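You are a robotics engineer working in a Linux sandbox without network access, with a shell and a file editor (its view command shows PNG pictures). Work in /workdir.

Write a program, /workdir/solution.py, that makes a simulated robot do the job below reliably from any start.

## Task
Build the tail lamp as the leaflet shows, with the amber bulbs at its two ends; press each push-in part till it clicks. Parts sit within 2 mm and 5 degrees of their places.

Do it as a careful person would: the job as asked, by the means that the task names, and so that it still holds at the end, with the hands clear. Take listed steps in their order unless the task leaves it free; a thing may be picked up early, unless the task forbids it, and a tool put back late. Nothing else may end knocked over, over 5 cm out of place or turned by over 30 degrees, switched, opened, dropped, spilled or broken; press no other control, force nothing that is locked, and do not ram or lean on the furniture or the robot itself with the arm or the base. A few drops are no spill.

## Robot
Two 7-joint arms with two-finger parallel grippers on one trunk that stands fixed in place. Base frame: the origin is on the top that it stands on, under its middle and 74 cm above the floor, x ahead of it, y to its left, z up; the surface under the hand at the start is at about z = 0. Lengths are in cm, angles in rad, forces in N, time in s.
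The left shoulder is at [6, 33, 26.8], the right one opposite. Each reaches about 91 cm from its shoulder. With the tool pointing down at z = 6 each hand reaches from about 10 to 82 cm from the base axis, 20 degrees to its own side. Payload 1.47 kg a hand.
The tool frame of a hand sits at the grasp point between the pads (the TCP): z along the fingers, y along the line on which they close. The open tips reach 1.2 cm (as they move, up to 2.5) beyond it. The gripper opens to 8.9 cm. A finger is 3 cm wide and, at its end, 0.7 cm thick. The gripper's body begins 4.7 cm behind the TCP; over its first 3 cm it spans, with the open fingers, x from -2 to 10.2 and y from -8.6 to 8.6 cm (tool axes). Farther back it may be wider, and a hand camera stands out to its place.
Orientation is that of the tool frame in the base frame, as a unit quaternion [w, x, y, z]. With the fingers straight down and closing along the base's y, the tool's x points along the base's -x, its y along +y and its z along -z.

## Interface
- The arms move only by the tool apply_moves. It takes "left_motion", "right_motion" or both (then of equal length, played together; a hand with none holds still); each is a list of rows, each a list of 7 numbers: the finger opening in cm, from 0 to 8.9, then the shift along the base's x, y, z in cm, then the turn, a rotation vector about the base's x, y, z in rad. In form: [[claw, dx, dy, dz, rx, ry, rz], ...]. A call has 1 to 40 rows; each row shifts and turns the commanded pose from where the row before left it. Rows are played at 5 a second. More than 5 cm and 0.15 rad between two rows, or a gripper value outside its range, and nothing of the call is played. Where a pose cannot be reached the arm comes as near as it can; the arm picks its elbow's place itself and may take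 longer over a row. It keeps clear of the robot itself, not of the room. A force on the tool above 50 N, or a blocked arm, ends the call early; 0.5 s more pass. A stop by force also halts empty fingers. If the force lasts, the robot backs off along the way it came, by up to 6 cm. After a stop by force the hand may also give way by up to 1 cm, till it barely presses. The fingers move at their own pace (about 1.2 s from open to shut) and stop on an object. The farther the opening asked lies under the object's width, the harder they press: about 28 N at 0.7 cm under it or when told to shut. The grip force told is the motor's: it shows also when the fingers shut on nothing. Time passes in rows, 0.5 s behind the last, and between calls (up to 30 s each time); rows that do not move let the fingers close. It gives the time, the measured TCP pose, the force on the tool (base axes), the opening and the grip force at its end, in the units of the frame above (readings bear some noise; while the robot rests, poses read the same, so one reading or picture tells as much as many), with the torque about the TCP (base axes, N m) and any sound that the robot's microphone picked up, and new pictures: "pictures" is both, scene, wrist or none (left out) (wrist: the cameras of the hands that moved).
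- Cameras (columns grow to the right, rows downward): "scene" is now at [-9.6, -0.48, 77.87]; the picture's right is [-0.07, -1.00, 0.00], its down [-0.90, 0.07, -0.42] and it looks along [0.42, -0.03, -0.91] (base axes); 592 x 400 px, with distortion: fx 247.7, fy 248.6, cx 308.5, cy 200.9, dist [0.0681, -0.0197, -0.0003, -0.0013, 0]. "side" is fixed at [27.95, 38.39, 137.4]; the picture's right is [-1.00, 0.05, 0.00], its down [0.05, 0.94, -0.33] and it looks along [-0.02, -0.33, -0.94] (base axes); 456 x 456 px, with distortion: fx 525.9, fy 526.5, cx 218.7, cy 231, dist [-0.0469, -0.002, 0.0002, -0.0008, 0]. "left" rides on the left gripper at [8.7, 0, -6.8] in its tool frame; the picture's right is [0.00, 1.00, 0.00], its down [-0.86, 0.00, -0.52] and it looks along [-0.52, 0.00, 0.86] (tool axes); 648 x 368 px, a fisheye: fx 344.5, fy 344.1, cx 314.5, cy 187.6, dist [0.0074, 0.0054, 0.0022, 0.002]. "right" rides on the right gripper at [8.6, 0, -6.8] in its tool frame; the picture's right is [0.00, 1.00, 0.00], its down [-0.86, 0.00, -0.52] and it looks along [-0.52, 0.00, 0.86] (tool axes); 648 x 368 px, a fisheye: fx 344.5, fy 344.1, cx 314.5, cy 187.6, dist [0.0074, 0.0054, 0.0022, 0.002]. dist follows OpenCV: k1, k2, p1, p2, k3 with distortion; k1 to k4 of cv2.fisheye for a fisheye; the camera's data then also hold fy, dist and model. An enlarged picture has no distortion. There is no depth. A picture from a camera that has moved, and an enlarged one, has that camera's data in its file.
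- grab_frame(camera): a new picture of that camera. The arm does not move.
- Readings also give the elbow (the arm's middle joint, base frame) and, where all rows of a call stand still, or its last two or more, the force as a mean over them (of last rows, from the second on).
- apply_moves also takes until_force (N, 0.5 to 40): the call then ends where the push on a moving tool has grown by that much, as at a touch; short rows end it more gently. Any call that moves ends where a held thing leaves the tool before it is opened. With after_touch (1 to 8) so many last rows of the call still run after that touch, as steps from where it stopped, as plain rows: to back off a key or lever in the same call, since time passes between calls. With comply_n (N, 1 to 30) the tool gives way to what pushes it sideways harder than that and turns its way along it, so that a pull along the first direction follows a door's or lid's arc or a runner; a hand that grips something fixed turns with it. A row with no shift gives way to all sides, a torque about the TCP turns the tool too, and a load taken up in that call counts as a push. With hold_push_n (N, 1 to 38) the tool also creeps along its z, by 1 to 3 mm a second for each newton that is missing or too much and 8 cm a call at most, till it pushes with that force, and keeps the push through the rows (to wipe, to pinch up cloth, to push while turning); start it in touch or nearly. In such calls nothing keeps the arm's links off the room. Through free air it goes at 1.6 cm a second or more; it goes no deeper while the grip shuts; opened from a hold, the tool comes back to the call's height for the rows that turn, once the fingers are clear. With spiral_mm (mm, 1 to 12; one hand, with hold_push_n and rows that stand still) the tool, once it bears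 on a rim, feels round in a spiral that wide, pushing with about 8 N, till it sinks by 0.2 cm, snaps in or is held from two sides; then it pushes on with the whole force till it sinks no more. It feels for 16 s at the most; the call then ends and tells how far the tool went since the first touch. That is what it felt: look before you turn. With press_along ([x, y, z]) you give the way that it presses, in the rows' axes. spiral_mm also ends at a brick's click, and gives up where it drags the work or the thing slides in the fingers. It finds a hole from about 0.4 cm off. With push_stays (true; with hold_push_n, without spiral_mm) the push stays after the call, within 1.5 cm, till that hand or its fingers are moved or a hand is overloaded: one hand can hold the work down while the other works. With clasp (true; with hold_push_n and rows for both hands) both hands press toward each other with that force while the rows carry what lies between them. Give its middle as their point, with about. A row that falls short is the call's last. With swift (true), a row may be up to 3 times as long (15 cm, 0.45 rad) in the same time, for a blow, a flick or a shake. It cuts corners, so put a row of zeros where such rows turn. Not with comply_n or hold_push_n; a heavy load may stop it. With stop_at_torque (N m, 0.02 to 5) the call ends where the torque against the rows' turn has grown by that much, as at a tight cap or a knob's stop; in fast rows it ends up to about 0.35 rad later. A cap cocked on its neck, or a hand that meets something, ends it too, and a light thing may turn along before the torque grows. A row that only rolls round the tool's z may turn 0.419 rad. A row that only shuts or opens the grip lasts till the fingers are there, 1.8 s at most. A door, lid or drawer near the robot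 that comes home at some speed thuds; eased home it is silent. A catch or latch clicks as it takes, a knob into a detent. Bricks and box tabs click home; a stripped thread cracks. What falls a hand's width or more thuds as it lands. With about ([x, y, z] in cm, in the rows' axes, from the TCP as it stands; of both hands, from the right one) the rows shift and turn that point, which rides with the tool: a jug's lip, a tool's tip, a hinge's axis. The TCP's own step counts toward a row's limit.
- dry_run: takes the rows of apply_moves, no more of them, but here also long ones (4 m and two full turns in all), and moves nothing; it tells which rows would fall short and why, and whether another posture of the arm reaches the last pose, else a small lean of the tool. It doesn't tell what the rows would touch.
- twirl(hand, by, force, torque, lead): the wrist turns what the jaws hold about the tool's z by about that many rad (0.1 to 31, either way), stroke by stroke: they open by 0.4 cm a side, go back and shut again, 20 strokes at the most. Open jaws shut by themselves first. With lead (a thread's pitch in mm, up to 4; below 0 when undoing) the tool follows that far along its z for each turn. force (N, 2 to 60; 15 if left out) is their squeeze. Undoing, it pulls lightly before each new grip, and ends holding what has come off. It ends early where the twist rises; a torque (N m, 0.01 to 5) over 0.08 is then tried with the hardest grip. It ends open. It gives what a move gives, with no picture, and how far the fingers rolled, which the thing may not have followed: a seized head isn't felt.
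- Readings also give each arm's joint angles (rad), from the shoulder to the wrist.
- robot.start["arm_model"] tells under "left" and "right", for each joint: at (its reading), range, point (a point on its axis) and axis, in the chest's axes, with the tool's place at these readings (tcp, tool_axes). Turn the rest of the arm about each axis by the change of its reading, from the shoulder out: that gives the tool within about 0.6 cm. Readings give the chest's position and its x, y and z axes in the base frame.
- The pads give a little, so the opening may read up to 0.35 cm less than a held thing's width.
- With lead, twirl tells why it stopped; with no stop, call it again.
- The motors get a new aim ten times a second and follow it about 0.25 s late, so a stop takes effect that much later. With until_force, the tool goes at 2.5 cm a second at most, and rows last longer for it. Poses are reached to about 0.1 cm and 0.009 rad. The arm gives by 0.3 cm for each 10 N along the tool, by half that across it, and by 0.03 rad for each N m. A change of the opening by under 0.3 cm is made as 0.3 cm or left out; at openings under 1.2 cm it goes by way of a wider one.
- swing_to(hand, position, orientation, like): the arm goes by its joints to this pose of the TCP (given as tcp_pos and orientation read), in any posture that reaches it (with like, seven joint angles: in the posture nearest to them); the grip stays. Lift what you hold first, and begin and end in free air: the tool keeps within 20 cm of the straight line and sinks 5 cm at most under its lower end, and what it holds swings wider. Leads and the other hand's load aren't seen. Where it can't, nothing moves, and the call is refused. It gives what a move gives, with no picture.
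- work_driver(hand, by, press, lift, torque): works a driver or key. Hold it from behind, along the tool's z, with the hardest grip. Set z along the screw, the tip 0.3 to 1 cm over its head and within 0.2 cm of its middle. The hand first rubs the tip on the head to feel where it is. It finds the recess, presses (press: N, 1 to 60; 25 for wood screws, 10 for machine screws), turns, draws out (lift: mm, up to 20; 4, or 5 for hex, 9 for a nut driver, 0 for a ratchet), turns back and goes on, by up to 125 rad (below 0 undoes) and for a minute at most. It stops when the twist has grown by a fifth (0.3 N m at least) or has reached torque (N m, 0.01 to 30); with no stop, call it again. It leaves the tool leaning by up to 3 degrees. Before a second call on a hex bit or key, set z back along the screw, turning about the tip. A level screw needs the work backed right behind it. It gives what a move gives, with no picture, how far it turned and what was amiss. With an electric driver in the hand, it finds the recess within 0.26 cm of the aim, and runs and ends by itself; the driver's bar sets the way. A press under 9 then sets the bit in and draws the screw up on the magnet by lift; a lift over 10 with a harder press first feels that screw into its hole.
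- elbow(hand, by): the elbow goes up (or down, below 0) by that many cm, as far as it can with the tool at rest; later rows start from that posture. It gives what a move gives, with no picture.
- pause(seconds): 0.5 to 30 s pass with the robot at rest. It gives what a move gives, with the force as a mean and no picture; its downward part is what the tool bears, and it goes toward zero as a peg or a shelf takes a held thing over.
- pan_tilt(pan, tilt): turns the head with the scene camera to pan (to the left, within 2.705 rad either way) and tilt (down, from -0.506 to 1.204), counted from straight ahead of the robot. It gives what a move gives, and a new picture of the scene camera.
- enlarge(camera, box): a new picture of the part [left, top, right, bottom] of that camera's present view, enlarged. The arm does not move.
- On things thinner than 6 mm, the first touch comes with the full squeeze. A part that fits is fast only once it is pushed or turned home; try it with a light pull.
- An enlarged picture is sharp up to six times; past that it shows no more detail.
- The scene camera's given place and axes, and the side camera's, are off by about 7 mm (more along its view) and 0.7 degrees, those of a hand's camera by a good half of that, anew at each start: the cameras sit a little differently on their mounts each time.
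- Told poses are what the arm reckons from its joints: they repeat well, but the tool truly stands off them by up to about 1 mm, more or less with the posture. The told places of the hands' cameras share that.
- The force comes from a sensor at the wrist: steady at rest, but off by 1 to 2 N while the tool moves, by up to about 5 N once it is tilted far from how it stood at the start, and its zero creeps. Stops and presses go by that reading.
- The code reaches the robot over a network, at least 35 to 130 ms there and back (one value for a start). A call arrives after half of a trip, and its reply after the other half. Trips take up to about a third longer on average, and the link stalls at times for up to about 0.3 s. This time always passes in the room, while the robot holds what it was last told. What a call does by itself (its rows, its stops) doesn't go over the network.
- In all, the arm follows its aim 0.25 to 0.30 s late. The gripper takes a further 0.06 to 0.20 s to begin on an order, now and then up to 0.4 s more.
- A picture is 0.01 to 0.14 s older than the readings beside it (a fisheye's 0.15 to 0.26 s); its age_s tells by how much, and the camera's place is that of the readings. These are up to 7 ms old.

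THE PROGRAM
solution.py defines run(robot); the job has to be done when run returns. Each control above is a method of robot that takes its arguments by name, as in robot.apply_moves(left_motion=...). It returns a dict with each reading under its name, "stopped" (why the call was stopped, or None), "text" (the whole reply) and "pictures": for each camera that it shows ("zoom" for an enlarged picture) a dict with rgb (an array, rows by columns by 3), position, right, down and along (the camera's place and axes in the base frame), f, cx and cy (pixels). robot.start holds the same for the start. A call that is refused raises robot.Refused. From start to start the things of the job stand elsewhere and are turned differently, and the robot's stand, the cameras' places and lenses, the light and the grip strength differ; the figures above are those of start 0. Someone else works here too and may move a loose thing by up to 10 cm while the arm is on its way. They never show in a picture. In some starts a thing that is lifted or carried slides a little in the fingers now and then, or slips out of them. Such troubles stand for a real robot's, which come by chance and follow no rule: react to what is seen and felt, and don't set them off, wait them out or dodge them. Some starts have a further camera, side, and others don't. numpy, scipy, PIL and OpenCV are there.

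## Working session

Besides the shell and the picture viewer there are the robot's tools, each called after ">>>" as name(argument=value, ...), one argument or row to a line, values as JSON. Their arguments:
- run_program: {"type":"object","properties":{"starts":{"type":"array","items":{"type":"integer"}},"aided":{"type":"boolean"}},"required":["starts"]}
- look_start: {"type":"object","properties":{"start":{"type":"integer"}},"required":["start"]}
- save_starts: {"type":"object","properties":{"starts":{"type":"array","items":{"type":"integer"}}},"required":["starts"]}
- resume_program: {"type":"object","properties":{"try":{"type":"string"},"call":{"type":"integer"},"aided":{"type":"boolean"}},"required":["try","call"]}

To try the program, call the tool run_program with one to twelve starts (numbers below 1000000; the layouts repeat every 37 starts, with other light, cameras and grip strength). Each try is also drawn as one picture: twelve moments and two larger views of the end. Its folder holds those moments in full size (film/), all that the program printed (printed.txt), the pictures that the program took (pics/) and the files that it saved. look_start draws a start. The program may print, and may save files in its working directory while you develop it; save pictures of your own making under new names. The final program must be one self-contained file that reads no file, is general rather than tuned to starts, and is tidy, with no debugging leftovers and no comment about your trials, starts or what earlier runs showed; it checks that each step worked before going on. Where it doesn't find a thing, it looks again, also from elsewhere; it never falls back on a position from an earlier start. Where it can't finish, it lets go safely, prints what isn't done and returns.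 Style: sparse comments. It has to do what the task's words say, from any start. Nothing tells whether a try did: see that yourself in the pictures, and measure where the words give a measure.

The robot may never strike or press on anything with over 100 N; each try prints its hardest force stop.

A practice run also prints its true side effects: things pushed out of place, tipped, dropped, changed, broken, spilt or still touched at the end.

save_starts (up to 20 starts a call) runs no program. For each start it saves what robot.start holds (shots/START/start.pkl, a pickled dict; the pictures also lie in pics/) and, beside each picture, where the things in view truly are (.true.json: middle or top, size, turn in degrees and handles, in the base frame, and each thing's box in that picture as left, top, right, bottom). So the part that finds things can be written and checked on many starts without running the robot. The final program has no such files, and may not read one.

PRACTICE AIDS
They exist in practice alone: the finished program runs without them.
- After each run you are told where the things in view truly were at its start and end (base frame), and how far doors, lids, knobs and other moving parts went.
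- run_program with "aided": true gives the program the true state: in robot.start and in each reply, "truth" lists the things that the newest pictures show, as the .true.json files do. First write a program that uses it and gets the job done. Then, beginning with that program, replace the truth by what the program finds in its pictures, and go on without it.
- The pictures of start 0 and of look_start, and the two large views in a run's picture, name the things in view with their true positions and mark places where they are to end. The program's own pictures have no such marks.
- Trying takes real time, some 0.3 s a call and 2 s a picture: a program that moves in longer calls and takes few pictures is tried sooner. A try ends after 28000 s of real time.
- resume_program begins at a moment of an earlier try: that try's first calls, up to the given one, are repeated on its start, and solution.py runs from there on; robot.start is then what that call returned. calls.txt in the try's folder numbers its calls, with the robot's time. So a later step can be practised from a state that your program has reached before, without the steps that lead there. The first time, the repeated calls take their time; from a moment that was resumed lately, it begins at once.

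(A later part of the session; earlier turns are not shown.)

```bash
cd /workdir && cat src/a_geom.py src/b_kin.py src/e_arm.py
```

```text
"""Builds the tail lamp: finds every part by fitting its shape to the pictures, then fits them in the leaflet's order."""
import copy
import re

import cv2
import numpy as np
from scipy.spatial import ConvexHull
from scipy.spatial.transform import Rotation

X, Y, Z = np.eye(3)
TAU = 2 * np.pi


# ---------------------------------------------------------------- geometry (cm, rad; poses are 4 x 4)

def turn(vector):
    return cv2.Rodrigues(np.asarray(vector, float))[0]


def rotvec(R):
    return Rotation.from_matrix(R).as_rotvec()


def pose(position=(0, 0, 0), R=None):
    T = np.eye(4)
    T[:3, 3] = position
    if R is not None:
        T[:3, :3] = R
    return T


def inv(T):
    return pose(-T[:3, :3].T @ T[:3, 3], T[:3, :3].T)


def move(T, points):
    return np.asarray(points, float) @ T[:3, :3].T + T[:3, 3]


def shifted(T, by):
    return pose(T[:3, 3] + by, T[:3, :3])


def nudged(T, step):
    return T @ pose(step[:3], turn(step[3:]))


def difference(A, B):
    D = inv(A) @ B
    return np.r_[D[:3, 3], rotvec(D[:3, :3])]


def norm(v):
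    return np.linalg.norm(v, axis=-1)


def unit(v):
    return v / np.maximum(norm(v), 1e-9)[..., None]


def wrap(angle, period=TAU):
    return (angle + period / 2) % period - period / 2


def heading(T):
    return np.arctan2(T[1, 0], T[0, 0])


def tilt(T):
    return np.arccos(np.clip(T[2, 2], -1, 1))


def flat_on_table(T):
    return pose(T[:3, 3] * (1, 1, 0), turn(Z * heading(T)))


def ring(r, z, x=0.0, y=0.0, n=48):
    a = np.arange(n) * TAU / n
    return np.c_[x + r * np.cos(a), y + r * np.sin(a), np.full(n, z)]


def lathe(*profile, x=0.0, y=0.0, n=48):
    return np.vstack([ring(r, z, x, y, n) for r, z in profile])


def oblong(hx, hy, z, x=0.0, y=0.0, r=0.0):
    a = np.linspace(0, TAU / 4, 6 if r else 1)
    corners = [np.c_[sx * (hx - r) + r * np.cos(a + k * TAU / 4), sy * (hy - r) + r * np.sin(a + k * TAU / 4)]
               for k, (sx, sy) in enumerate(((1, 1), (-1, 1), (-1, -1), (1, -1)))]
    flat = np.vstack(corners) + (x, y)
    return np.c_[flat, np.full(len(flat), z)]


def block(hx, hy, z0, z1, x=0.0, y=0.0, r=0.0):
    return np.vstack([oblong(hx, hy, z0, x, y, r), oblong(hx, hy, z1, x, y, r)])


def wire(corners, radius):
    cube = block(radius, radius, -radius, radius)
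    return [np.vstack([cube + a, cube + b]) for a, b in zip(corners, corners[1:])]


def along(corners, step):
    """Evenly spaced points on a closed polyline, with the line's direction at each."""
    line = np.vstack([corners, corners[:1]])
    legs = np.diff(line, axis=0)
    ends = np.r_[0, np.cumsum(norm(legs))]
    n = max(2, int(ends[-1] / step))
    at = (np.arange(n) + 0.5) * ends[-1] / n
    k = np.searchsorted(ends, at) - 1
    ways = unit(legs[k])
    return line[k] + ways * (at - ends[k])[:, None], ways


class Solid:
    """A convex piece of a shape."""

    def __init__(self, corners, drawn=True):
        hull = ConvexHull(corners)
        self.corners, self.drawn = corners[hull.vertices], drawn
        self.planes = np.unique(hull.equations.round(5), axis=0)
        self.middle = self.corners.mean(0)
        self.radius = norm(self.corners - self.middle).max()

    def silhouette(self, eye):
        ahead = unit(self.middle - eye)
        side = unit(np.cross(ahead, (0.13, 0.27, 0.95) if abs(ahead[2]) < 0.8 else X))
        seen = (self.corners - eye) @ np.c_[side, np.cross(ahead, side), ahead]
        flat = (1000 * seen[:, :2] / np.maximum(seen[:, 2:], 0.1)).astype(np.float32)
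        return self.corners[cv2.convexHull(flat, returnPoints=False)[:, 0]]

    def hides(self, eye, points, margin=-0.015):
        rays = points - eye
        out = norm(np.cross(unit(rays), self.middle - eye)) < self.radius + abs(margin)
        if out.any():
            room = margin - self.planes[:, :3] @ eye - self.planes[:, 3]
            rate = rays[out] @ self.planes[:, :3].T
            t = room / np.where(np.abs(rate) < 1e-9, 1e-9, rate)
            first = np.where(rate < -1e-9, t, 0).max(1)
            out[out] = first < np.minimum(np.where(rate > -1e-9, t, 1).min(1), 1)
        return out

    def depth(self, points):
        return -(points @ self.planes[:, :3].T + self.planes[:, 3]).max(1)


class Shape:
    """Convex solids, whose silhouettes show as edges, and further closed curves that do.

    Hidden solids only cover what lies behind them; the first `clear` solids cover nothing."""

    def __init__(self, solids, curves=(), hidden=(), clear=0):
        self.solids = [Solid(s) for s in solids] + [Solid(s, False) for s in hidden]
        self.opaque = self.solids[clear:]
        self.curves = list(curves)
        self.corners = np.vstack([s.corners for s in self.solids])
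        self.middle = (self.corners.min(0) + self.corners.max(0)) / 2
        self.radius = norm(self.corners - self.middle).max()

    def edges(self, eye, step, outline=False):
        """Points on the edges seen from eye, and their directions; with outline, only those against the background."""
        lines = [along(s.silhouette(eye), step) for s in self.solids if s.drawn]
        lines += [] if outline else [along(c, step) for c in self.curves]
        points, ways = (np.vstack(x) for x in zip(*lines))
        seen = np.ones(len(points), bool)
        for s in self.opaque:
            seen &= ~s.hides(eye, 2 * points - eye if outline and s.drawn else points)
        return points[seen], ways[seen]


# ---------------------------------------------------------------- the arms and the room

SHOULDER = {"left": np.array([6, 33, 26.8]), "right": np.array([6, -33, 26.8])}
SIGNS = {"left": np.array([-1, 1, -1, 1, -1, 1, -1.0]), "right": np.ones(7)}
UPPER, FORE, WRIST, HAND = np.array([[5.25, 0, 29.3], [-7.75, 0, 34.25], [-7.6, 0, 9.7], [0, 0, 14.98]])
LOWEST = np.array([-2.1, -1.4, -2.1, 0.1, -2.0, -0.4, -3.05])
HIGHEST = np.array([2.1, 1.7, 2.1, 2.86, 2.0, 2.45, 3.05])
WAITING = np.array([0, -0.6, 0, 1.6, 0, 2.14, 0])
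REACHING = np.array([0, -0.1, 0, 1.8, 0, 1.44, 0])
FLANGE = np.diag([-1.0, -1, 1])
DOWN = np.diag([-1.0, 1, -1])
CAMERA = pose((8.66, 0, -6.78), turn(Y * -0.544) @ turn(Z * TAU / 4))
OPEN = 8.9
# Balls that cover an arm: link, place on it, radius toward the room, radius toward the robot.
BALLS = np.array([
    (0, 0, 0, 10, 10.5, 5), (0, 0, 0, 20, 10, 5), (0, 5.25, 0, 29.3, 12, 8),
    (1, -7.75, 0, 8, 11, 7), (1, -7.75, 0, 17, 7.5, 5), (1, -7.75, 0, 26, 8, 5),
    (2, 0, 0, 0, 9, 6), (2, -7.6, 0, 0, 7, 5), (2, -7.6, 0, 7, 4.5, 4.2),
    (3, 0, 0, -13, 4.5, 4.2), (3, 0, 2.2, -8.5, 3.8, 3.6), (3, 0, -2.2, -8.5, 3.8, 3.6),
    (3, 0, 6, -4.5, 2.6, 2.2), (3, 0, -6, -4.5, 2.6, 2.2), (3, -4, 0, -8.8, 2.6, 2.4), (3, -4, 0, -11.2, 2.6, 2.4),
    (3, 9.3, 0, -7.8, 2.6, 2.4), (3, 5.8, 0, -10.7, 2, 1.8)])
LINK = BALLS[:, 0].astype(int)


def spin(axis, angles):
    c, s = np.cos(angles), np.sin(angles)
    R = np.zeros(np.shape(angles) + (3, 3))
    i, j = (axis + 1) % 3, (axis + 2) % 3
    R[..., axis, axis], R[..., i, i], R[..., j, j], R[..., j, i], R[..., i, j] = 1, c, c, s, -s
    return R


def links(side, q):
    """Origins and axes of the upper arm, forearm, wrist and tool for each row of joint angles."""
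    q = np.atleast_2d(q) * SIGNS[side]
    upper = spin(2, q[:, 0]) @ spin(1, q[:, 1]) @ spin(2, q[:, 2])
    fore = upper @ spin(1, q[:, 3])
    wrist = fore @ spin(2, q[:, 4]) @ spin(1, q[:, 5])
    tool = wrist @ spin(2, q[:, 6]) @ FLANGE
    steps = np.stack([0 * upper[:, 0] + SHOULDER[side], upper @ UPPER, fore @ FORE, wrist @ WRIST + tool @ HAND], 1)
    return steps.cumsum(1), np.stack([upper, fore, wrist, tool], 1)


def balls(side, q):
    origins, axes = links(side, q)
    return origins[:, LINK] + np.einsum("nbij,bj->nbi", axes[:, LINK], BALLS[:, 1:4])


def postures(side, T, n=120):
    """All joint angles that put the tool at T, one family for each angle of the last joint."""
    q7 = np.linspace(-2.95, 2.95, n)
    wrist = T[:3, :3] @ FLANGE @ spin(2, -q7)
    reach = T[:3, 3] - T[:3, :3] @ HAND - wrist @ WRIST - SHOULDER[side]
    bend = ((reach ** 2).sum(1) - UPPER @ UPPER - FORE @ FORE) / (2 * norm(UPPER) * norm(FORE))
    q4 = np.arccos(np.clip(bend, -1, 1)) + np.arctan2(UPPER[0], UPPER[2]) - np.arctan2(FORE[0], FORE[2])
    in_fore, in_wrist = spin(1, -q4) @ UPPER + FORE, np.einsum("nji,nj->ni", wrist, reach)
    sine = -in_wrist[:, 1] / np.minimum(in_fore[:, 0], -1e-6)
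    valid = (np.abs(bend) < 1) & (np.abs(sine) < 1)
    found = []
    for q5 in (np.arcsin(np.clip(sine, -1, 1)), wrap(np.pi - np.arcsin(np.clip(sine, -1, 1)))):
        q6 = wrap(np.arctan2(in_fore[:, 0] * np.cos(q5), in_fore[:, 2]) - np.arctan2(in_wrist[:, 0], in_wrist[:, 2]))
        R = wrist @ spin(1, -q6) @ spin(2, -q5) @ spin(1, -q4)
        for s in (1, -1):
            shoulder = (np.arctan2(s * R[:, 1, 2], s * R[:, 0, 2]), s * np.arccos(np.clip(R[:, 2, 2], -1, 1)),
                        np.arctan2(s * R[:, 2, 1], -s * R[:, 2, 0]))
            found.append(np.stack([*shoulder, q4, q5, q6, q7], 1)[valid])
    q = np.vstack(found) * SIGNS[side]
    return q[((q > LOWEST + 0.06) & (q < HIGHEST - 0.06)).all(1)]


class Room:
    """What the arms must keep off: the table, two walls, the leaflet and the robot's own columns."""

    def __init__(self):
        self.right, self.back, self.left = -52.0, 66.0, 54.0
        self.leaflet, self.half = pose((49, 5, 0)), 35.0

    def gap(self, points, radius):
        x, y, z = np.moveaxis(points, -1, 0)
        behind, aside, _ = np.moveaxis(move(inv(self.leaflet), points), -1, 0)
        outside = np.stack([z * 0.515 - behind * 0.857, np.abs(aside) - self.half, z - 26])
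        leaflet = np.where(outside.max(0) > 0, norm(np.moveaxis(np.maximum(outside, 0), 0, -1)), outside.max(0))
        shelf = np.maximum(self.left + 2 - y, z - 16)
        return np.min([y - self.right, self.back - x, leaflet, shelf, z], axis=0) - radius

    @staticmethod
    def gap_to_robot(points, radius):
        x, y, z = np.moveaxis(points, -1, 0)
        gaps = [np.hypot(x + np.maximum(z - 30, 0) * 0.18, y) - np.where(z < 3, 6.5, np.where(z > 62, 9, 3.5))]
        for sx, sy, sz in SHOULDER.values():
            gaps += [np.hypot(np.hypot(x - sx, y - sy), np.maximum(z - sz, 0)) - 7.1, norm(points - (sx, sy, sz)) - 11]
        return np.min(gaps, axis=0) - radius


# ---------------------------------------------------------------- moving

class Trouble(Exception):
    """A step did not go as planned; it may be tried again. Round the place, if one is given, things are not as they were seen."""

    def __init__(self, text, place=None):
        super().__init__(text)
        self.place = None if place is None else place * (1, 1, 0) + Z


class NoWay(Trouble):
    """The arm cannot get to a posture from where it is."""


REST = np.zeros(6)


def steps(a, b, step, most):
    whole = np.r_[b[:3, 3] - a[:3, 3], rotvec(b[:3, :3] @ a[:3, :3].T)]
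    n = int(np.clip(np.ceil(max(norm(whole[:3]) / step, norm(whole[3:]) / 0.1)), 1, most))
    return [whole / n] * n


class Arm:
    def __init__(self, cell, side):
        self.cell, self.side = cell, side
        self.claw = OPEN
        self.mount = np.eye(4)
        self.offset, self.told = np.zeros(3), np.eye(4)
        self.white = np.zeros(3)
        self.part, self.span = None, 0.0
        self.bent = np.zeros(3)
        self.goal, self.shunned = None, []

    def read(self, name):
        return np.array(self.cell.state[f"{self.side}_{name}"], float)

    @property
    def joints(self):
        return self.read("joint angles")

    @property
    def width(self):
        return float(self.read("gripper_width"))

    @property
    def tool(self):
        w, x, y, z = self.read("orientation")
        return pose(self.read("tcp_pos") + self.offset, Rotation.from_quat([x, y, z, w]).as_matrix())

    @property
    def aim(self):
        """The pose from which the next rows count."""
        told = shifted(self.told, self.offset)
        error = difference(told, self.tool)
        return told if norm(error[:3]) < 0.16 and norm(error[3:]) < 0.03 else self.tool

    @property
    def other(self):
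        return next(arm for arm in self.cell.arms.values() if arm is not self)

    @property
    def tips(self):
        """The outermost points of the fingers and of what they hold."""
        tips = oblong(1.6, self.claw / 2 + 1.2, 2.5)
        if self.part:
            corners = self.part.kind.shape.corners
            tips = np.vstack([tips, move(self.part.pose, block(*corners.max(0)[:2], 0, corners[:, 2].max()))])
        return tips

    def above(self, T, more=0.0):
        """The pose straight over T at which the hand may travel."""
        return shifted(T, Z * max(self.cell.floor + 0.6 + more - move(T, self.tips)[:, 2].min(), 0))

    def clearance(self, q, travel=False, beside=WAITING):
        """Least gap of each posture to the room, the robot and the things on the table; the hand counts for those only as it travels."""
        room, floor, places, sizes = self.cell.room, self.cell.floor, balls(self.side, q), BALLS[:, 5]
        under = floor if travel else self.cell.skyline(places, sizes) * (LINK < 3)
        to_robot = np.where(LINK < 2, np.hypot(places[..., 0] + 4, places[..., 1]) - 14, room.gap_to_robot(places, sizes))
        to_other = norm(places[:, :, None] - balls(self.other.side, beside)[0]) - sizes[:, None] - sizes - 3
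        gaps = [room.gap(places, BALLS[:, 4]), places[..., 2] - sizes - under, to_robot, to_other.min(2)]
        origins, axes = links(self.side, q)
        tips = origins[:, 3, None] + np.einsum("nij,kj->nki", axes[:, 3], self.tips)
        if travel:
            gaps += [room.gap(tips, 1.0), room.gap_to_robot(tips, 0), tips[..., 2] - floor]
        return np.hstack(gaps).min(1)

    def strain(self, q, margin):
        """How awkward each posture is: near a joint's end, elbow low, wrist twisted, or near something."""
        ends = np.minimum(q - LOWEST, HIGHEST - q)
        elbow = links(self.side, q)[0][:, 1, 2]
        twisted = np.maximum(np.abs(q[:, [0, 2, 4]]) - 1.0, 0).sum(1)
        gap = np.minimum(self.clearance(q), 3)
        barred = (gap < margin) | (ends.min(1) < 0.04 * margin)
        return 8 * np.maximum(0.3 - ends, 0).sum(1) + 0.15 * np.maximum(45 - elbow, 0) + twisted + 0.5 * (3 - gap) + 99 * barred

    def posture(self, *poses, margin=0.0):
        """The best posture at the first pose from which the arm can slide on through the others, and its cost."""
        q = postures(self.side, poses[0])
        if not len(q):
            return None, np.inf
        cost, before = self.strain(q, margin), q
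        for T in poses[1:]:
            after = postures(self.side, T)
            if not len(after):
                return None, np.inf
            steps = norm((before[:, None] - after) * (0.5, 1, 0.5, 1, 1, 1, 1))
            nearest = steps.argmin(1)
            cost = np.maximum(cost, self.strain(after, margin)[nearest]) + 8 * np.maximum(steps.min(1) - 0.35, 0)
            before = after[nearest]
        best = (cost + 0.35 * norm((q - self.joints) * (1, 1, 1, 1, 1, 1, 0.3))).argmin()
        return (q[best], cost[best]) if cost[best] < 50 else (None, np.inf)

    def leg(self, a, b):
        """Stops on the straight way between two postures, so close that the tool keeps near its line; None if that way is not free."""
        t = np.linspace(0, 1, int(8 + 7 * np.abs(b - a).max()))[:, None]
        q = a + (b - a) * t
        gaps, tcp = self.clearance(q, True, self.other.joints), links(self.side, q)[0][:, 3]
        if gaps.min() < min(0.3, gaps[0] - 0.2, gaps[-1] - 0.2):
            return None
        if norm(tcp - tcp[0] - (tcp[-1] - tcp[0]) * t).max() < 16 and tcp[:, 2].min() > min(tcp[0, 2], tcp[-1, 2]) - 3.5:
            return [b]
        return [a + (b - a) * k / 3 for k in (1, 2, 3)]

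    def route(self, goal):
        """A free way to the goal: straight there, or drawn ever more toward a raised posture."""
        start, detours = self.joints, [[]]
        for pull in (0.1, 0.2, 0.35, 0.6, 1):
            for shares in ((0.5,), (0.2, 0.8), (0, 1)):
                stops = start + np.outer(shares, goal - start)
                detours += [stops + pull * (raised - stops) * (np.arange(7) < 6) for raised in (REACHING, WAITING)]
        for stops in detours:
            legs = [self.leg(a, b) for a, b in zip([start, *stops], [*stops, goal])]
            if all(legs):
                return sum(legs, [])
        raise NoWay("there is no free way for the arm")

    def swing(self, q):
        if q is None:
            raise Trouble("a pose is out of reach")
        stops = self.route(q)
        while stops:
            origins, axes = links(self.side, stops[0])
            x, y, z, w = Rotation.from_matrix(axes[0, 3]).as_quat().tolist()
            try:
                self.cell.call("swing_to", hand=self.side, position=(origins[0, 3] - self.offset).tolist(),
                               orientation=[w, x, y, z], like=stops[0].tolist())
            except self.cell.robot.Refused:
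                if np.abs(stops[0] - self.joints).max() < 0.25 or len(stops) > 8:
                    raise NoWay("the arm found no way") from None
                stops.insert(0, (stops[0] + self.joints) / 2)
                continue
            if self.cell.state["stopped"]:
                raise Trouble(f"the arm stopped: {self.cell.state['stopped']}")
            self.told = pose(origins[0, 3] - self.offset, axes[0, 3])
            stops.pop(0)

    def rows(self, rows, **options):
        aim, whole = self.aim, np.sum(rows, axis=0)
        self.told = pose(aim[:3, 3] + whole[:3] - self.offset, turn(whole[3:]) @ aim[:3, :3])
        rows = [[float(self.claw), *map(float, row)] for row in rows]
        return self.cell.call("apply_moves", **{f"{self.side}_motion": rows}, **options)

    def hover(self, T, way=Z, slow=0.0):
        """Goes to the height for travel over the way to T."""
        self.goal = T
        self.rise()
        self.swing(self.posture(self.above(shifted(T, way * slow)), T)[0])

    def descend(self, T, slow, way=Z, pace=0.15):
        """Comes down to T, over the last stretch slowly and against that way; tells how far short of T it met something."""
        start = shifted(T, way * slow)
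        over = pose((*start[:2, 3], max(self.aim[2, 3], start[2, 3])), T[:3, :3])
        rows = steps(self.aim, over, 0.5, 3) + steps(over, start, 0.5, 15) + [REST] + steps(start, T, pace, 20) + [REST]
        stopped = self.rows(rows, until_force=3.5)["stopped"]
        short = (self.tool - T)[:3, 3]
        if not stopped and norm(short) > 0.35:
            raise Trouble("the arm falls short")
        if short @ way > slow + 0.3:
            raise Trouble("the hand met something on its way down", T[:3, 3])
        return short @ way if stopped else 0.0

    def push(self, force, **options):
        """Presses downward, and tells whether it kept that up. The arm stays bent by the push till it rises."""
        stopped = self.rows([REST] * 7, hold_push_n=force, press_along=[0, 0, -1], **options)["stopped"]
        inward = unit((SHOULDER[self.side] - self.tool[:3, 3]) * (1, 1, 0))
        self.bent = np.zeros(3) if stopped else -0.048 * force * Z + 0.024 * max(force - 5, 0) * inward * ("comply_n" in options)
        return not stopped

    def grip(self, opening):
        if abs(opening - self.claw) > 0.05:
            self.claw = float(np.clip(opening, 0, OPEN))
            self.rows([REST] * 2)

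    def release(self, by=0.6):
        part, self.part = self.part, None
        self.grip(self.span + by)
        return Part(part.kind, self.tool @ part.pose)

    def rise(self):
        height = self.above(self.aim)[2, 3] - self.aim[2, 3]
        if height > 0.3:
            first, self.bent = np.r_[0.25 * Z - self.bent, 0, 0, 0], np.zeros(3)
            self.rows([first] + steps(pose(), pose(0.75 * Z), 0.25, 3) + steps(pose(), pose(Z * max(height - 1, 0)), 1.5, 30) + [REST])

    def park(self):
        if np.abs(self.joints - WAITING)[:6].max() > 0.15:
            self.rise()
            self.swing(np.r_[WAITING[:6], np.clip(self.joints[6], -2.5, 2.5)])
```

```bash
cd /workdir && cat src/f_plan.py src/g_cell.py
```

```text
# ---------------------------------------------------------------- heights over the table, and grasps that keep clear of them

STEP, CORNER, CELLS = 0.15, np.array([0.0, -69.0]), (900, 500)
TRAY_TOP = 0.9


def cell_of(points):
    return (np.asarray(points)[..., :2] - CORNER) / STEP


def patch_of(low, high):
    (i0, j0), (i1, j1) = np.clip([cell_of(low), cell_of(high) + 2], 0, CELLS[::-1]).astype(int)
    return np.s_[j0:j1, i0:i1], np.stack(np.meshgrid(np.arange(i0, i1), np.arange(j0, j1)), -1) * STEP + CORNER


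def widened(heights, by):
    return cv2.dilate(heights, cv2.getStructuringElement(cv2.MORPH_ELLIPSE, (2 * round(by / STEP) + 1,) * 2))


def carve(relief, views, middle, half):
    """Enters the trays and their wooden holders: what no view sees past."""
    patch, flat = patch_of(middle[:2] - half, middle[:2] + half)
    heights, viewers = 0, 0
    for z, top in ((0.75, TRAY_TOP), (1.5, 1.8), (1.9, 2.1), (2.3, 2.5), (2.7, 2.9)):
        solid, count = np.ones(flat.shape[:2]), 0
        for view in views:
            pixels = view.project(np.dstack([flat, np.full(flat.shape[:2], z)]))
            image = 1 - view.map(green) if top == TRAY_TOP else np.maximum(view.map(wood), ramp(view.map(light), 4.0, 3.7))
            seen = view.sees(pixels)
            solid, count = np.minimum(solid, np.where(seen, sample(image, pixels), 1)), count + seen
        solid = cv2.morphologyEx(((solid > 0.5) & (count > 1)).astype(np.uint8), cv2.MORPH_OPEN, np.ones((3, 3)))
        heights, viewers = np.maximum(heights, top * solid), count if top == TRAY_TOP else viewers
    relief[patch] = np.where(viewers > 2, heights, np.maximum(relief[patch], heights))


def stamp(heights, things):
    for shape, T in things:
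        for solid in shape.solids:
            corners, planes = move(T, solid.corners), solid.planes @ inv(T)
            patch, flat = patch_of(corners.min(0), corners.max(0))
            up = planes[:, 2] > -1e-3
            levels = -(flat @ planes[:, :2].T + planes[:, 3]) / np.where(up, np.maximum(planes[:, 2], 1e-3), planes[:, 2])
            top, bottom = levels[..., up].min(-1), levels[..., ~up].max(-1)
            heights[patch] = np.maximum(heights[patch], np.where(top >= bottom, top, 0))
    return heights


def finger_points(opening):
    edge = [(0.4, 0), (1.1, 0), (1.45, 0.15), (1.6, 0.5), (1.6, 1.2), (1.6, 2), (1.6, 3)]
    points = [(x, y, back) for x, back in edge for y in (0, 0.7)] + [(0.8, 1.25, back) for back in (0.7, 1.5, 2.4)]
    points += [(1.9, 0.3, 3.1), (1.9, 1.3, 3.1), (1.9, 2.2, 3.1), (0.5, 2.2, 3.1), (1.9, 3, 4.2), (0.5, 3, 4.2)]
    return np.array([(sx * x, sy * (opening / 2 + y), fingertip(opening) - back) for x, y, back in points for sx in (-1, 1) for sy in (-1, 1)])


PALM = BALLS[LINK == 3]
PALM = (PALM[:, None, 1:4] + PALM[:, None, 5:] * unit(np.mgrid[-1:2, -1:2, -1:2].reshape(3, -1).T)).reshape(-1, 3)


def way_out(tools):
    """The steepest way up along the pads."""
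    return unit(Z - tools[..., :3, 1] * tools[..., 2, 1:2])


class Terrain:
    def __init__(self, heights):
        self.heights = heights
        self.near, self.wide, self.far = (widened(heights, by) for by in (0.15, 0.45, 1.2))

    def cost(self, tools, *openings):
        """For each tool pose and the way to it: nothing where the hand is well clear, a little where it is close, infinite where it touches."""
        flat, cost = tools.reshape(-1, 4, 4), np.full(tools.shape[:-2], np.inf)
        left = np.flatnonzero((flat[:, 2, 2] < -0.33) & (np.abs(flat[:, 2, 1]) < 0.65))
        fingers = np.vstack([finger_points(opening) for opening in openings])
        ends = fingers[fingers[:, 2] > fingers[:, 2].max() - 0.6]
        for points, heights, need, back in ((ends[::3], self.near, 0.14, 0), (fingers, self.near, 0.14, 0), (PALM, self.far, 0.5, 0),
                                            (ends, self.near, 0.14, 1.2), (ends, self.near, 0.14, 2.6)):
            backed = poses(flat[left, :3, :3], flat[left, :3, 3] + back * way_out(flat[left]))
            left = left[self.gap(backed, points, heights) > need]
        cost.flat[left] = 0.5 * ramp(self.gap(flat[left], fingers, self.wide), 0.35, 0) + 1.5 * flat[left, 2, 1] ** 2
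        return cost

    @staticmethod
    def gap(tools, points, heights):
        places = points @ tools[:, :3, :3].transpose(0, 2, 1) + tools[:, None, :3, 3]
        return (places[..., 2] - sample(heights, cell_of(places))).min(1)

    def spots(self, room, side, near, need, count):
        """Middles of open stretches of the table that this arm reaches well."""
        flat = patch_of(CORNER, CORNER + 999)[1]
        x, y = np.moveaxis(flat, -1, 0)
        bare = (self.heights < 0.1) & (x > 8) & (x < room.back - 3) & (y > room.right + 3) & (y < room.left - 2)
        space = cv2.distanceTransform(bare.astype(np.uint8), cv2.DIST_L2, 5) * STEP
        radius = norm(flat - SHOULDER[side][:2])
        liking = np.minimum(space, need + 2) - 0.06 * norm(flat - near[:2]) - 0.4 * np.maximum(np.abs(radius - 40) - 14, 0)
        liking -= 3 * np.maximum(need - space, 0) + 0.3 * np.maximum(x - 48, 0)
        found = []
        for _ in range(count):
            k = np.unravel_index(liking.argmax(), liking.shape)
            found.append(np.r_[flat[k], 0])
            liking[norm(flat - flat[k]) < 7] = -np.inf
        return found


def poses(R, position=(0, 0, 0)):
    T = np.zeros(R.shape[:-2] + (4, 4))
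    T[..., :3, :3], T[..., :3, 3], T[..., 3, 3] = R, position, 1
    return T


def about_z(n, start=0.0):
    return poses(spin(2, start + np.arange(n) * TAU / n))


def grasps(part, pitches):
    """For each pair of faces: their turns about the part's axis, their distance, and poses of the tool on them, the firmest first."""
    kind = part.kind
    by_stem = kind.stem and tilt(part.pose) > 2.6
    half, low, top = kind.stem if by_stem else (kind.half, kind.low, kind.top)
    if kind.round:
        faces = [(about_z(24, np.arctan2(part.pose[2, 1], part.pose[2, 0])), 2 * half[0], 0.0)]
    else:
        faces = [(about_z(2, k * TAU / 4), 2 * half[1 - k], half[k]) for k in (0, 1) if half[1 - k] < 3.8]
    for turns, width, across in faces:
        depths = (0.3, 0.4, 0.5, 0.6, 0.72, 0.85, 1.0, 1.15, 1.3, 1.5) if kind.round else (1.0, 1.4, 1.8, 2.2, 2.8, 3.4)
        pitch, depth, aside = (a.ravel() for a in np.meshgrid(pitches, depths, np.arange(-1.6, 1.7, 0.2)))
        long, tip = (top - low) / 2, fingertip(width)
        beyond = depth - long * np.abs(np.cos(pitch)) - across * np.abs(np.sin(pitch))
        R = DOWN @ spin(1, pitch)
        origin = Z * (low + long) - np.einsum("nij,nj->ni", R, np.c_[aside, 0 * aside, tip - beyond])
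        face = np.array([(x, 0, z) for x in np.unique(np.linspace(-across, across, 15)) for z in np.linspace(low, top, 15)])
        x, _, z = np.moveaxis((face - origin[:, None]) @ R, -1, 0)
        corner = np.stack([np.abs(x) - 1.0, z - tip + 0.5], -1)
        inside = 0.5 - norm(np.maximum(corner, 0)) - np.minimum(corner.max(-1), 0)
        firm = ramp(inside, 0, 0.3).mean(1) * 2 * long * max(across, 1)
        if by_stem:
            firm *= origin[:, 2] + (R[:, 2] @ finger_points(width).T).max(1) < top
        cost = 0.6 / (firm + 0.1) + 0.25 * aside ** 2 + 1.5 * np.minimum(wrap(pitch - kind.pitch) ** 2, 1)
        order = np.argsort(cost)
        order = order[firm[order] > 0.12]
        yield turns, width, poses(R[order], origin[order]), cost[order]


def resting(kind, spot, slope):
    """Poses in which the part lies on the spot at that slope, its y level."""
    found = []
    for R in [turn(Y * s) for s in {slope, -slope}]:
        corners = (kind.shape.corners - kind.shape.middle) @ R.T
        found.append(pose(spot - Z * corners[:, 2].min()) @ about_z(12) @ pose(-R @ kind.shape.middle, R))
    return np.concatenate(found)


class Planner:
    """Chooses tool poses for one arm that are clear of the terrain and within its reach."""

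    def __init__(self, arm, terrain):
        self.arm, self.terrain, self.known = arm, terrain, {}

    def reach(self, T):
        key = (*np.round(T[:3, 3]), *np.round(T[:3, :3].ravel(), 2))
            errors = [difference(T, other) for other in self.arm.shunned]
            shunned = sum(np.exp(-(norm(e[:3]) / 2.5) ** 2 - (norm(e[3:]) / 0.5) ** 2) for e in errors)
            over = self.arm.above(shifted(T, 2.5 * way_out(T)), 1.0)
            self.known[key] = 0.08 * self.arm.posture(over, T, margin=0.6)[1] + 1.5 * shunned

    def place(self, tools, width, extra=0.0):
        """The cost and the number of the best of these tool poses, or None."""
        costs, best = self.terrain.cost(tools, width, width + 0.6) + extra, (np.inf, None)
        for k in np.argsort(costs):
            if costs[k] >= best[0]:
                break
            best = min(best, (costs[k] + self.reach(tools[k]), k), key=lambda b: b[0])
        return best if np.isfinite(best[0]) else None

    def carry(self, part, ends, pitches, keyed=False):
        """A grasp that serves where the part lies and at one of the ends: the tool's pose in the part's frame, the width, the end."""
        plans = []
        for turns, width, styles, costs in grasps(part, pitches):
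            goals = ends @ turns if keyed else ends
            for first in range(0, len(styles), 60):
                chunk = styles[first:first + 60]
                picks = (part.pose @ turns)[:, None] @ chunk
                taking = self.terrain.cost(picks, width, width + 0.7) + 0.8 * np.arccos(np.clip(-picks[..., 2, 2], -1, 1)) ** 2
                usable = np.flatnonzero(np.isfinite(taking).any(0))
                puts = goals[:, None] @ chunk[usable]
                putting = self.terrain.cost(puts, width, width + 0.6)
                total = taking[:, usable, None].transpose(1, 0, 2) + putting.T[:, None] + costs[first + usable, None, None]
                if keyed:
                    total[:, np.subtract.outer(*[np.arange(len(turns))] * 2) % (len(turns) // 2) > 0] = np.inf
                plan, finite = (np.inf,), np.argwhere(np.isfinite(total))
                for s, a, b in finite[np.argsort(total[np.isfinite(total)])]:
                    if total[s, a, b] + 0.2 >= plan[0]:
                        break
                    cost = total[s, a, b] + self.reach(picks[a, usable[s]])
                    if cost < plan[0] and cost + self.reach(puts[b, s]) < plan[0]:
                        plan = (cost + self.reach(puts[b, s]), turns[a] @ chunk[usable[s]], width, goals[b] @ inv(turns[a]))
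                if len(plan) > 1:
                    plans.append(plan)
                if plans and min(p[0] for p in plans) < costs[min(first + 60, len(costs) - 1)] + 1.2:
                    break
        return min(plans, key=lambda p: p[0], default=None)

    def direct(self, part, seat):
        """A grasp with which the part goes straight to its seat: all the way in if that can be, else far enough to be let go."""
        kind, plans = part.kind, []
        ends = seat if kind.marks else seat @ about_z(24)
        for short, penalty in ((-0.2, 0), (0.25 * kind.depth, 0.6)):
            plan = self.carry(part, pose(Z * short) @ ends, np.radians(np.arange(-kind.slant, kind.slant + 1, 10)), bool(kind.marks))
            if plan:
                plans.append((plan[0] + penalty, *plan[1:]))
        return min(plans, key=lambda p: p[0], default=None)

    def viewpoints(self, target, distance, count, aim=Z, slant=0.0):
        """Postures from which the hand's camera has the target in the direction aim, from as many sides as may be."""
        arm, choices = self.arm, []
        inward = unit(min((place - target for place in SHOULDER.values()), key=norm) * (1, 1, 0))
        for lean, bearing in ((0, 0), (0.3, 0), (-0.3, 0), (0.55, 0), (0.4, 1.3), (0.4, -1.3)):
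            for R in about_z(12):
                camera = turn(turn(Z * bearing) @ np.cross(inward, Z) * lean) @ R[:3, :3] @ DOWN @ turn(Y * -slant) @ CAMERA[:3, :3]
                way = camera @ aim
                if way[2] < -0.35:
                    T = pose(target - distance * way, camera) @ inv(CAMERA)
                    T = shifted(T, way / way[2] * (arm.above(T, 0.4)[2, 3] - T[2, 3]))
                    sight = target - np.outer(np.linspace(2, 14, 25), way)
                    blind = (sample(self.terrain.heights, cell_of(sight)) > sight[:, 2]).any()
                    choices.append([T, way, 0.3 * abs(lean) + 0.4 * blind, None])
        enough = 1.9 * np.arcsin(np.sin(0.54 + slant) * np.sin(np.pi / max(count, 3)))
        chosen = []
        while choices and len(chosen) < count:
            apart = [min([enough] + [np.arccos(min(c[1] @ d[1], 1)) for d in chosen]) - c[2] for c in choices]
            turned = [0 if chosen else 0.05 * norm(rotvec(c[0][:3, :3] @ arm.tool[:3, :3].T)) for c in choices]
            choice = choices.pop(int(np.argmax(np.subtract(apart, turned))))
            if choice[3] is not None:
                chosen.append(choice)
                continue
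            choice[3], cost = arm.posture(choice[0], margin=0.5)
            if choice[3] is not None and arm.clearance(choice[3][None], True)[0] > 0.2:
                choice[2] += 0.03 * cost
                choices.append(choice)
        return sorted((c[3] for c in chosen), key=lambda q: q[6] * -np.sign(arm.joints[6]))


# ---------------------------------------------------------------- looking

ZONES = {"left": np.array([33.0, 31, 1]), "right": np.array([33.0, -29, 1])}
ELSEWHERE = [np.array([x, y, 1.0]) for y in (0, 16, -16, 44, -42) for x in (22, 46)]


def spread(side, stands, target):
    """How far apart the directions lie from which the hand's camera sees the target in these postures."""
    if len(stands) < 2:
        return 0
    origins, axes = links(side, np.array(stands))
    ways = unit(origins[:, 3] + axes[:, 3] @ CAMERA[:3, 3] - target)
    return np.linalg.svd(ways - ways.mean(0))[1][:2].sum() / 2


class Cell:
    """The robot, and what it knows of the table."""

    def __init__(self, robot):
        self.robot, self.state = robot, robot.start
        self.room, self.random = Room(), np.random.default_rng(0)
        self.arms = {side: Arm(self, side) for side in SHOULDER}
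        self.housing, self.fixtures = pose(), []
        self.loose, self.fitted, self.phantoms, self.doubtful = [], [], [], []
        self.relief, self.fixed = np.zeros(CELLS, np.float32), np.zeros(CELLS, np.float32)
        self.dropped, self.sounds = {}, []

    def call(self, name, **arguments):
        self.state = {**self.state, "heard": None, "stopped": None, **getattr(self.robot, name)(**arguments)}
        self.sounds += re.findall("snap|click|pop", str(self.state["heard"]))
        for arm in self.arms.values():
            if arm.part and arm.width < (arm.claw + arm.span) / 2 - 0.05:
                kind, arm.part = arm.part.kind, None
                self.dropped[kind] = arm.tool[:3, 3] * (1, 1, 0) + Z
                raise Trouble(f"the {kind.name} slipped out", self.dropped[kind])
        return self.state

    @property
    def parts(self):
        return self.loose + [Part(p.kind, self.housing @ p.pose) for p in self.fitted]

    @property
    def floor(self):
        """The height over which the hands may travel."""
        return 0.7 + max([6.0] + [p.top for p in self.parts])

    def skyline(self, places, sizes):
        """The height of what stands under balls of these sizes."""
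        heights = np.full(places.shape[:-1], 4.3)
        for part in self.parts:
            if part.top > 4:
                near = norm((places - part.middle)[..., :2]) < sizes + part.kind.shape.radius
                heights = np.maximum(heights, near * (part.top + 0.3))
        return heights

    def terrain(self, *without):
        things = [(HOUSING, self.housing)] + [p.thing for p in self.parts + self.doubtful if p not in without]
        return Terrain(stamp(np.maximum(self.relief, self.fixed), things))

    @staticmethod
    def use(arm):
        arm.other.park()
        return arm

    def picture(self, arm, target, radius):
        lens = self.robot.start["pictures"][arm.side]
        seen = move(inv(arm.tool @ CAMERA @ arm.mount), target)
        size = np.array(lens["rgb"].shape[1::-1])
        half = np.clip(lens["f"] * radius / norm(seen), size[1] / 12, size[1] / 2)
        middle = np.array([lens["cx"], lens["cy"]]) + lens["f"] * np.arctan2(norm(seen[:2]), seen[2]) * unit(seen[:2])
        middle = np.clip(middle, half, size - half)
        picture = self.call("enlarge", camera=arm.side, box=np.r_[middle - half, middle + half].tolist())["pictures"]["zoom"]
        arm.offset = arm.offset + picture["position"] - (arm.tool @ CAMERA)[:3, 3]
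        fingers = (finger_shape(arm.width), arm.tool)
        return View(picture, arm.mount, arm.white).without([fingers], 0.1 if arm.mount[0, 3] else 0.8).without(self.fixtures, 0.3)

    def arms_for(self, place, side="left"):
        """Both arms, the one on that side of the table first."""
        arm = self.arms[side if abs(place[1]) < 12 else "left" if place[1] > 0 else "right"]
        return arm, arm.other

    def look_round(self, arms, target, distance, count, radius, slant=0.0, without=()):
        """Pictures of a place from several sides, and which of these arms took them."""
        terrain, options = self.terrain(*without), []
        for arm in arms:
            options.append((arm, Planner(arm, terrain).viewpoints(target, distance, count, slant=slant)))
            if spread(arm.side, options[-1][1], target) > 0.42:
                break
        arm, stands = max(options, key=lambda o: spread(o[0].side, o[1], target))
        self.use(arm).rise()
        if not arm.part:
            arm.grip(OPEN)
        views = []
        for q in stands:
            try:
                arm.swing(q)
            except NoWay:
                continue
            self.call("pause", seconds=0.5)
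            views.append(self.picture(arm, target, radius))
        if len(views) < 2:
            raise Trouble("there is no good view of a place")
        return arm, views

    def get_bearings(self):
        """Finds the room and the housing from the head, then sets each hand's camera right against the housing."""
        for arm in sorted(self.arms.values(), key=lambda a: -a.tool[1, 3] * SHOULDER[a.side][1]):
            arm.park()
        lens = self.robot.start["pictures"]["scene"]
        middle = View(lens).project(np.array([36.0, 0, 0]))
        size = np.array(lens["rgb"].shape[1::-1])
        boxes = (np.r_[0, 0, size], np.r_[middle - 0.22 * size, middle + 0.22 * size].clip(0, np.r_[size, size]))
        pictures = [self.call("enlarge", camera="scene", box=box.tolist())["pictures"]["zoom"] for box in boxes]
        whole, near = (View(picture, white=balance([View(pictures[1])])) for picture in pictures)
        measure_room(self.room, whole, near)
        rough = self.housing = spot_housing(near, (33, 0), (17, 17), np.arange(0, TAU, 0.04))
        if rough is None:
            raise Trouble("the housing is not in sight")
        for arm in (self.arms["right"], self.arms["left"]):
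            arm.mount, arm.white = np.eye(4), np.zeros(3)
            _, views = self.look_round([arm], move(self.housing, 3 * Z), 29, 4, 99)
            found = calibrate(views, self.housing)
            if found is None:
                raise Trouble("the housing is not where it was")
            arm.white, (arm.mount, self.housing) = balance(views), found
        dx, dy = self.housing[:2, 3] - rough[:2, 3]
        self.room.right, self.room.back = self.room.right + dy, self.room.back + dx
        self.room.leaflet = shifted(self.room.leaflet, (dx - 0.3, dy, 0))
        self.fixtures = fixtures(self.room)
        stamp(self.fixed, self.fixtures)

    def missing(self, kind):
        return len(kind.seats) - sum(p.kind is kind for p in self.parts) - sum(a.part.kind is kind for a in self.arms.values() if a.part)

    def free_places(self, places, kind, known):
        room = self.room
        return [p for p in places if room.gap(p + Z, 0) > 0.5 and room.gap_to_robot(p, -0.5) > 0 and p[1] < room.left - 1
                and not any(o.kind is kind and norm(o.middle - p) < 1.5 for o in self.phantoms)
                and not any(s.depth(move(inv(o.pose), p[None]))[0] > -0.2 for o in known for s in o.kind.shape.solids)]

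    def survey(self, middle, distance, kinds=LEAFLET_ORDER, over_housing=False):
        """Looks at a stretch of the table: forgets the parts that have gone from it, and finds those that are missing."""
        _, views = self.look_round(self.arms_for(middle), middle, distance, 4, 99)
        bare = [view.without([(HOUSING, self.housing)], 0.3) for view in views]
        for part in list(self.loose):
            if sum(view.sees(view.project(part.middle)) for view in bare) > 2 and settle(bare, part.kind, part.pose, False).score < 0.25:
                self.loose.remove(part)
        half = 0.63 * distance
        for kind in PLAINEST_FIRST:
            n, seen, known = self.missing(kind), views if over_housing else bare, self.parts
            if n > 0 and kind in kinds:
                places = blobs(seen, kind, middle[:2], (half, half), n + 25, 9.0 if over_housing else 4.4)
                found = find(seen, kind, self.free_places(places, kind, known)[:n + 7], known)
                self.loose += [part for part in found[:n] if part.score > 0.2]
                self.doubtful += [part for part in found[n:] if part.score > 0.22 and not over_housing]
        self.doubtful = [part for part in self.doubtful if not any(part.overlaps(other) for other in self.parts)]
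        carve(self.relief, [view.without([p.thing for p in self.parts], 0.1) for view in bare], middle, half)

    def search(self, kind):
        """Looks for a part that is missing, first where it was dropped or belongs."""
        first, wanted = self.dropped.pop(kind, ZONES[kind.side]), self.missing(kind)
        places = [(first, 30), (ZONES[kind.side], 40)] + [(p, 32) for p in sorted(ELSEWHERE, key=lambda p: norm(p - first))]
        while self.missing(kind) >= max(wanted, 1):
            if not places:
                self.phantoms.clear()
                raise Trouble(f"a {kind.name} is not in sight")
            middle, distance = places.pop(0)
            self.survey(middle, distance, over_housing=norm(middle - self.housing[:3, 3]) < 26)

    def inspect(self, part):
        """Measures a part, and what stands round it, from close by."""
        kind, place = part.kind, part.middle
        radius = kind.shape.radius + 4
        arm, views = self.look_round(self.arms_for(place, kind.side), place, 15 + radius, 3, radius, 0.4 * (kind is RELAY), [part])
        others = [p for p in self.parts if p is not part]
        found = find(views, kind, [place], [p for p in others if p.kind is kind or p in self.loose], [part.pose])
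        if not found or found[0].score < 0.3:
            places = blobs(views, kind, place[:2], (5, 5), 3, place[2] + 2)
            found = sorted(found + find(views, kind, self.free_places(places, kind, others), others), key=lambda p: -p.score)
        if not found or found[0].score < 0.22:
            self.loose.remove(part)
            self.phantoms.append(part)
            raise Trouble(f"the {kind.name} is not where it was", place)
        part.pose = found[0].pose
        if kind.marks:
            best_twin(views, part)
        for other in self.loose:
            if other is not part and norm(other.middle - part.middle) < radius:
                again = settle(views, other.kind, other.pose, False)
                other.pose = again.pose if again.score > 0.45 else other.pose
        self.doubtful = [p for p in self.doubtful if norm(p.middle - place) > radius + p.kind.shape.radius
                         or not p.overlaps(part) and settle(views, p.kind, p.pose, False).score > 0.4]
        things = [(HOUSING, self.housing)] + [p.thing for p in self.parts]
        carve(self.relief, [view.without(things, 0.08) for view in views], part.middle, radius)
        return arm, views

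    def refind_housing(self, arm):
        _, views = self.look_round([arm], move(self.housing, 2 * Z), 36, 3, 99)
        if arm.part:
            views = [view.without([(arm.part.kind.shape, view.told @ inv(CAMERA) @ arm.part.pose)], 0.3) for view in views]
        starts = [self.housing] + [spot_plate(view, self.housing)[1] for view in views]
        T, score = max((refit_housing(views, T, 3 * Z) for T in starts), key=lambda f: f[1])
        if score < 0.2:
            raise Trouble("the housing is not in sight")
        self.housing = flat_on_table(T)
```

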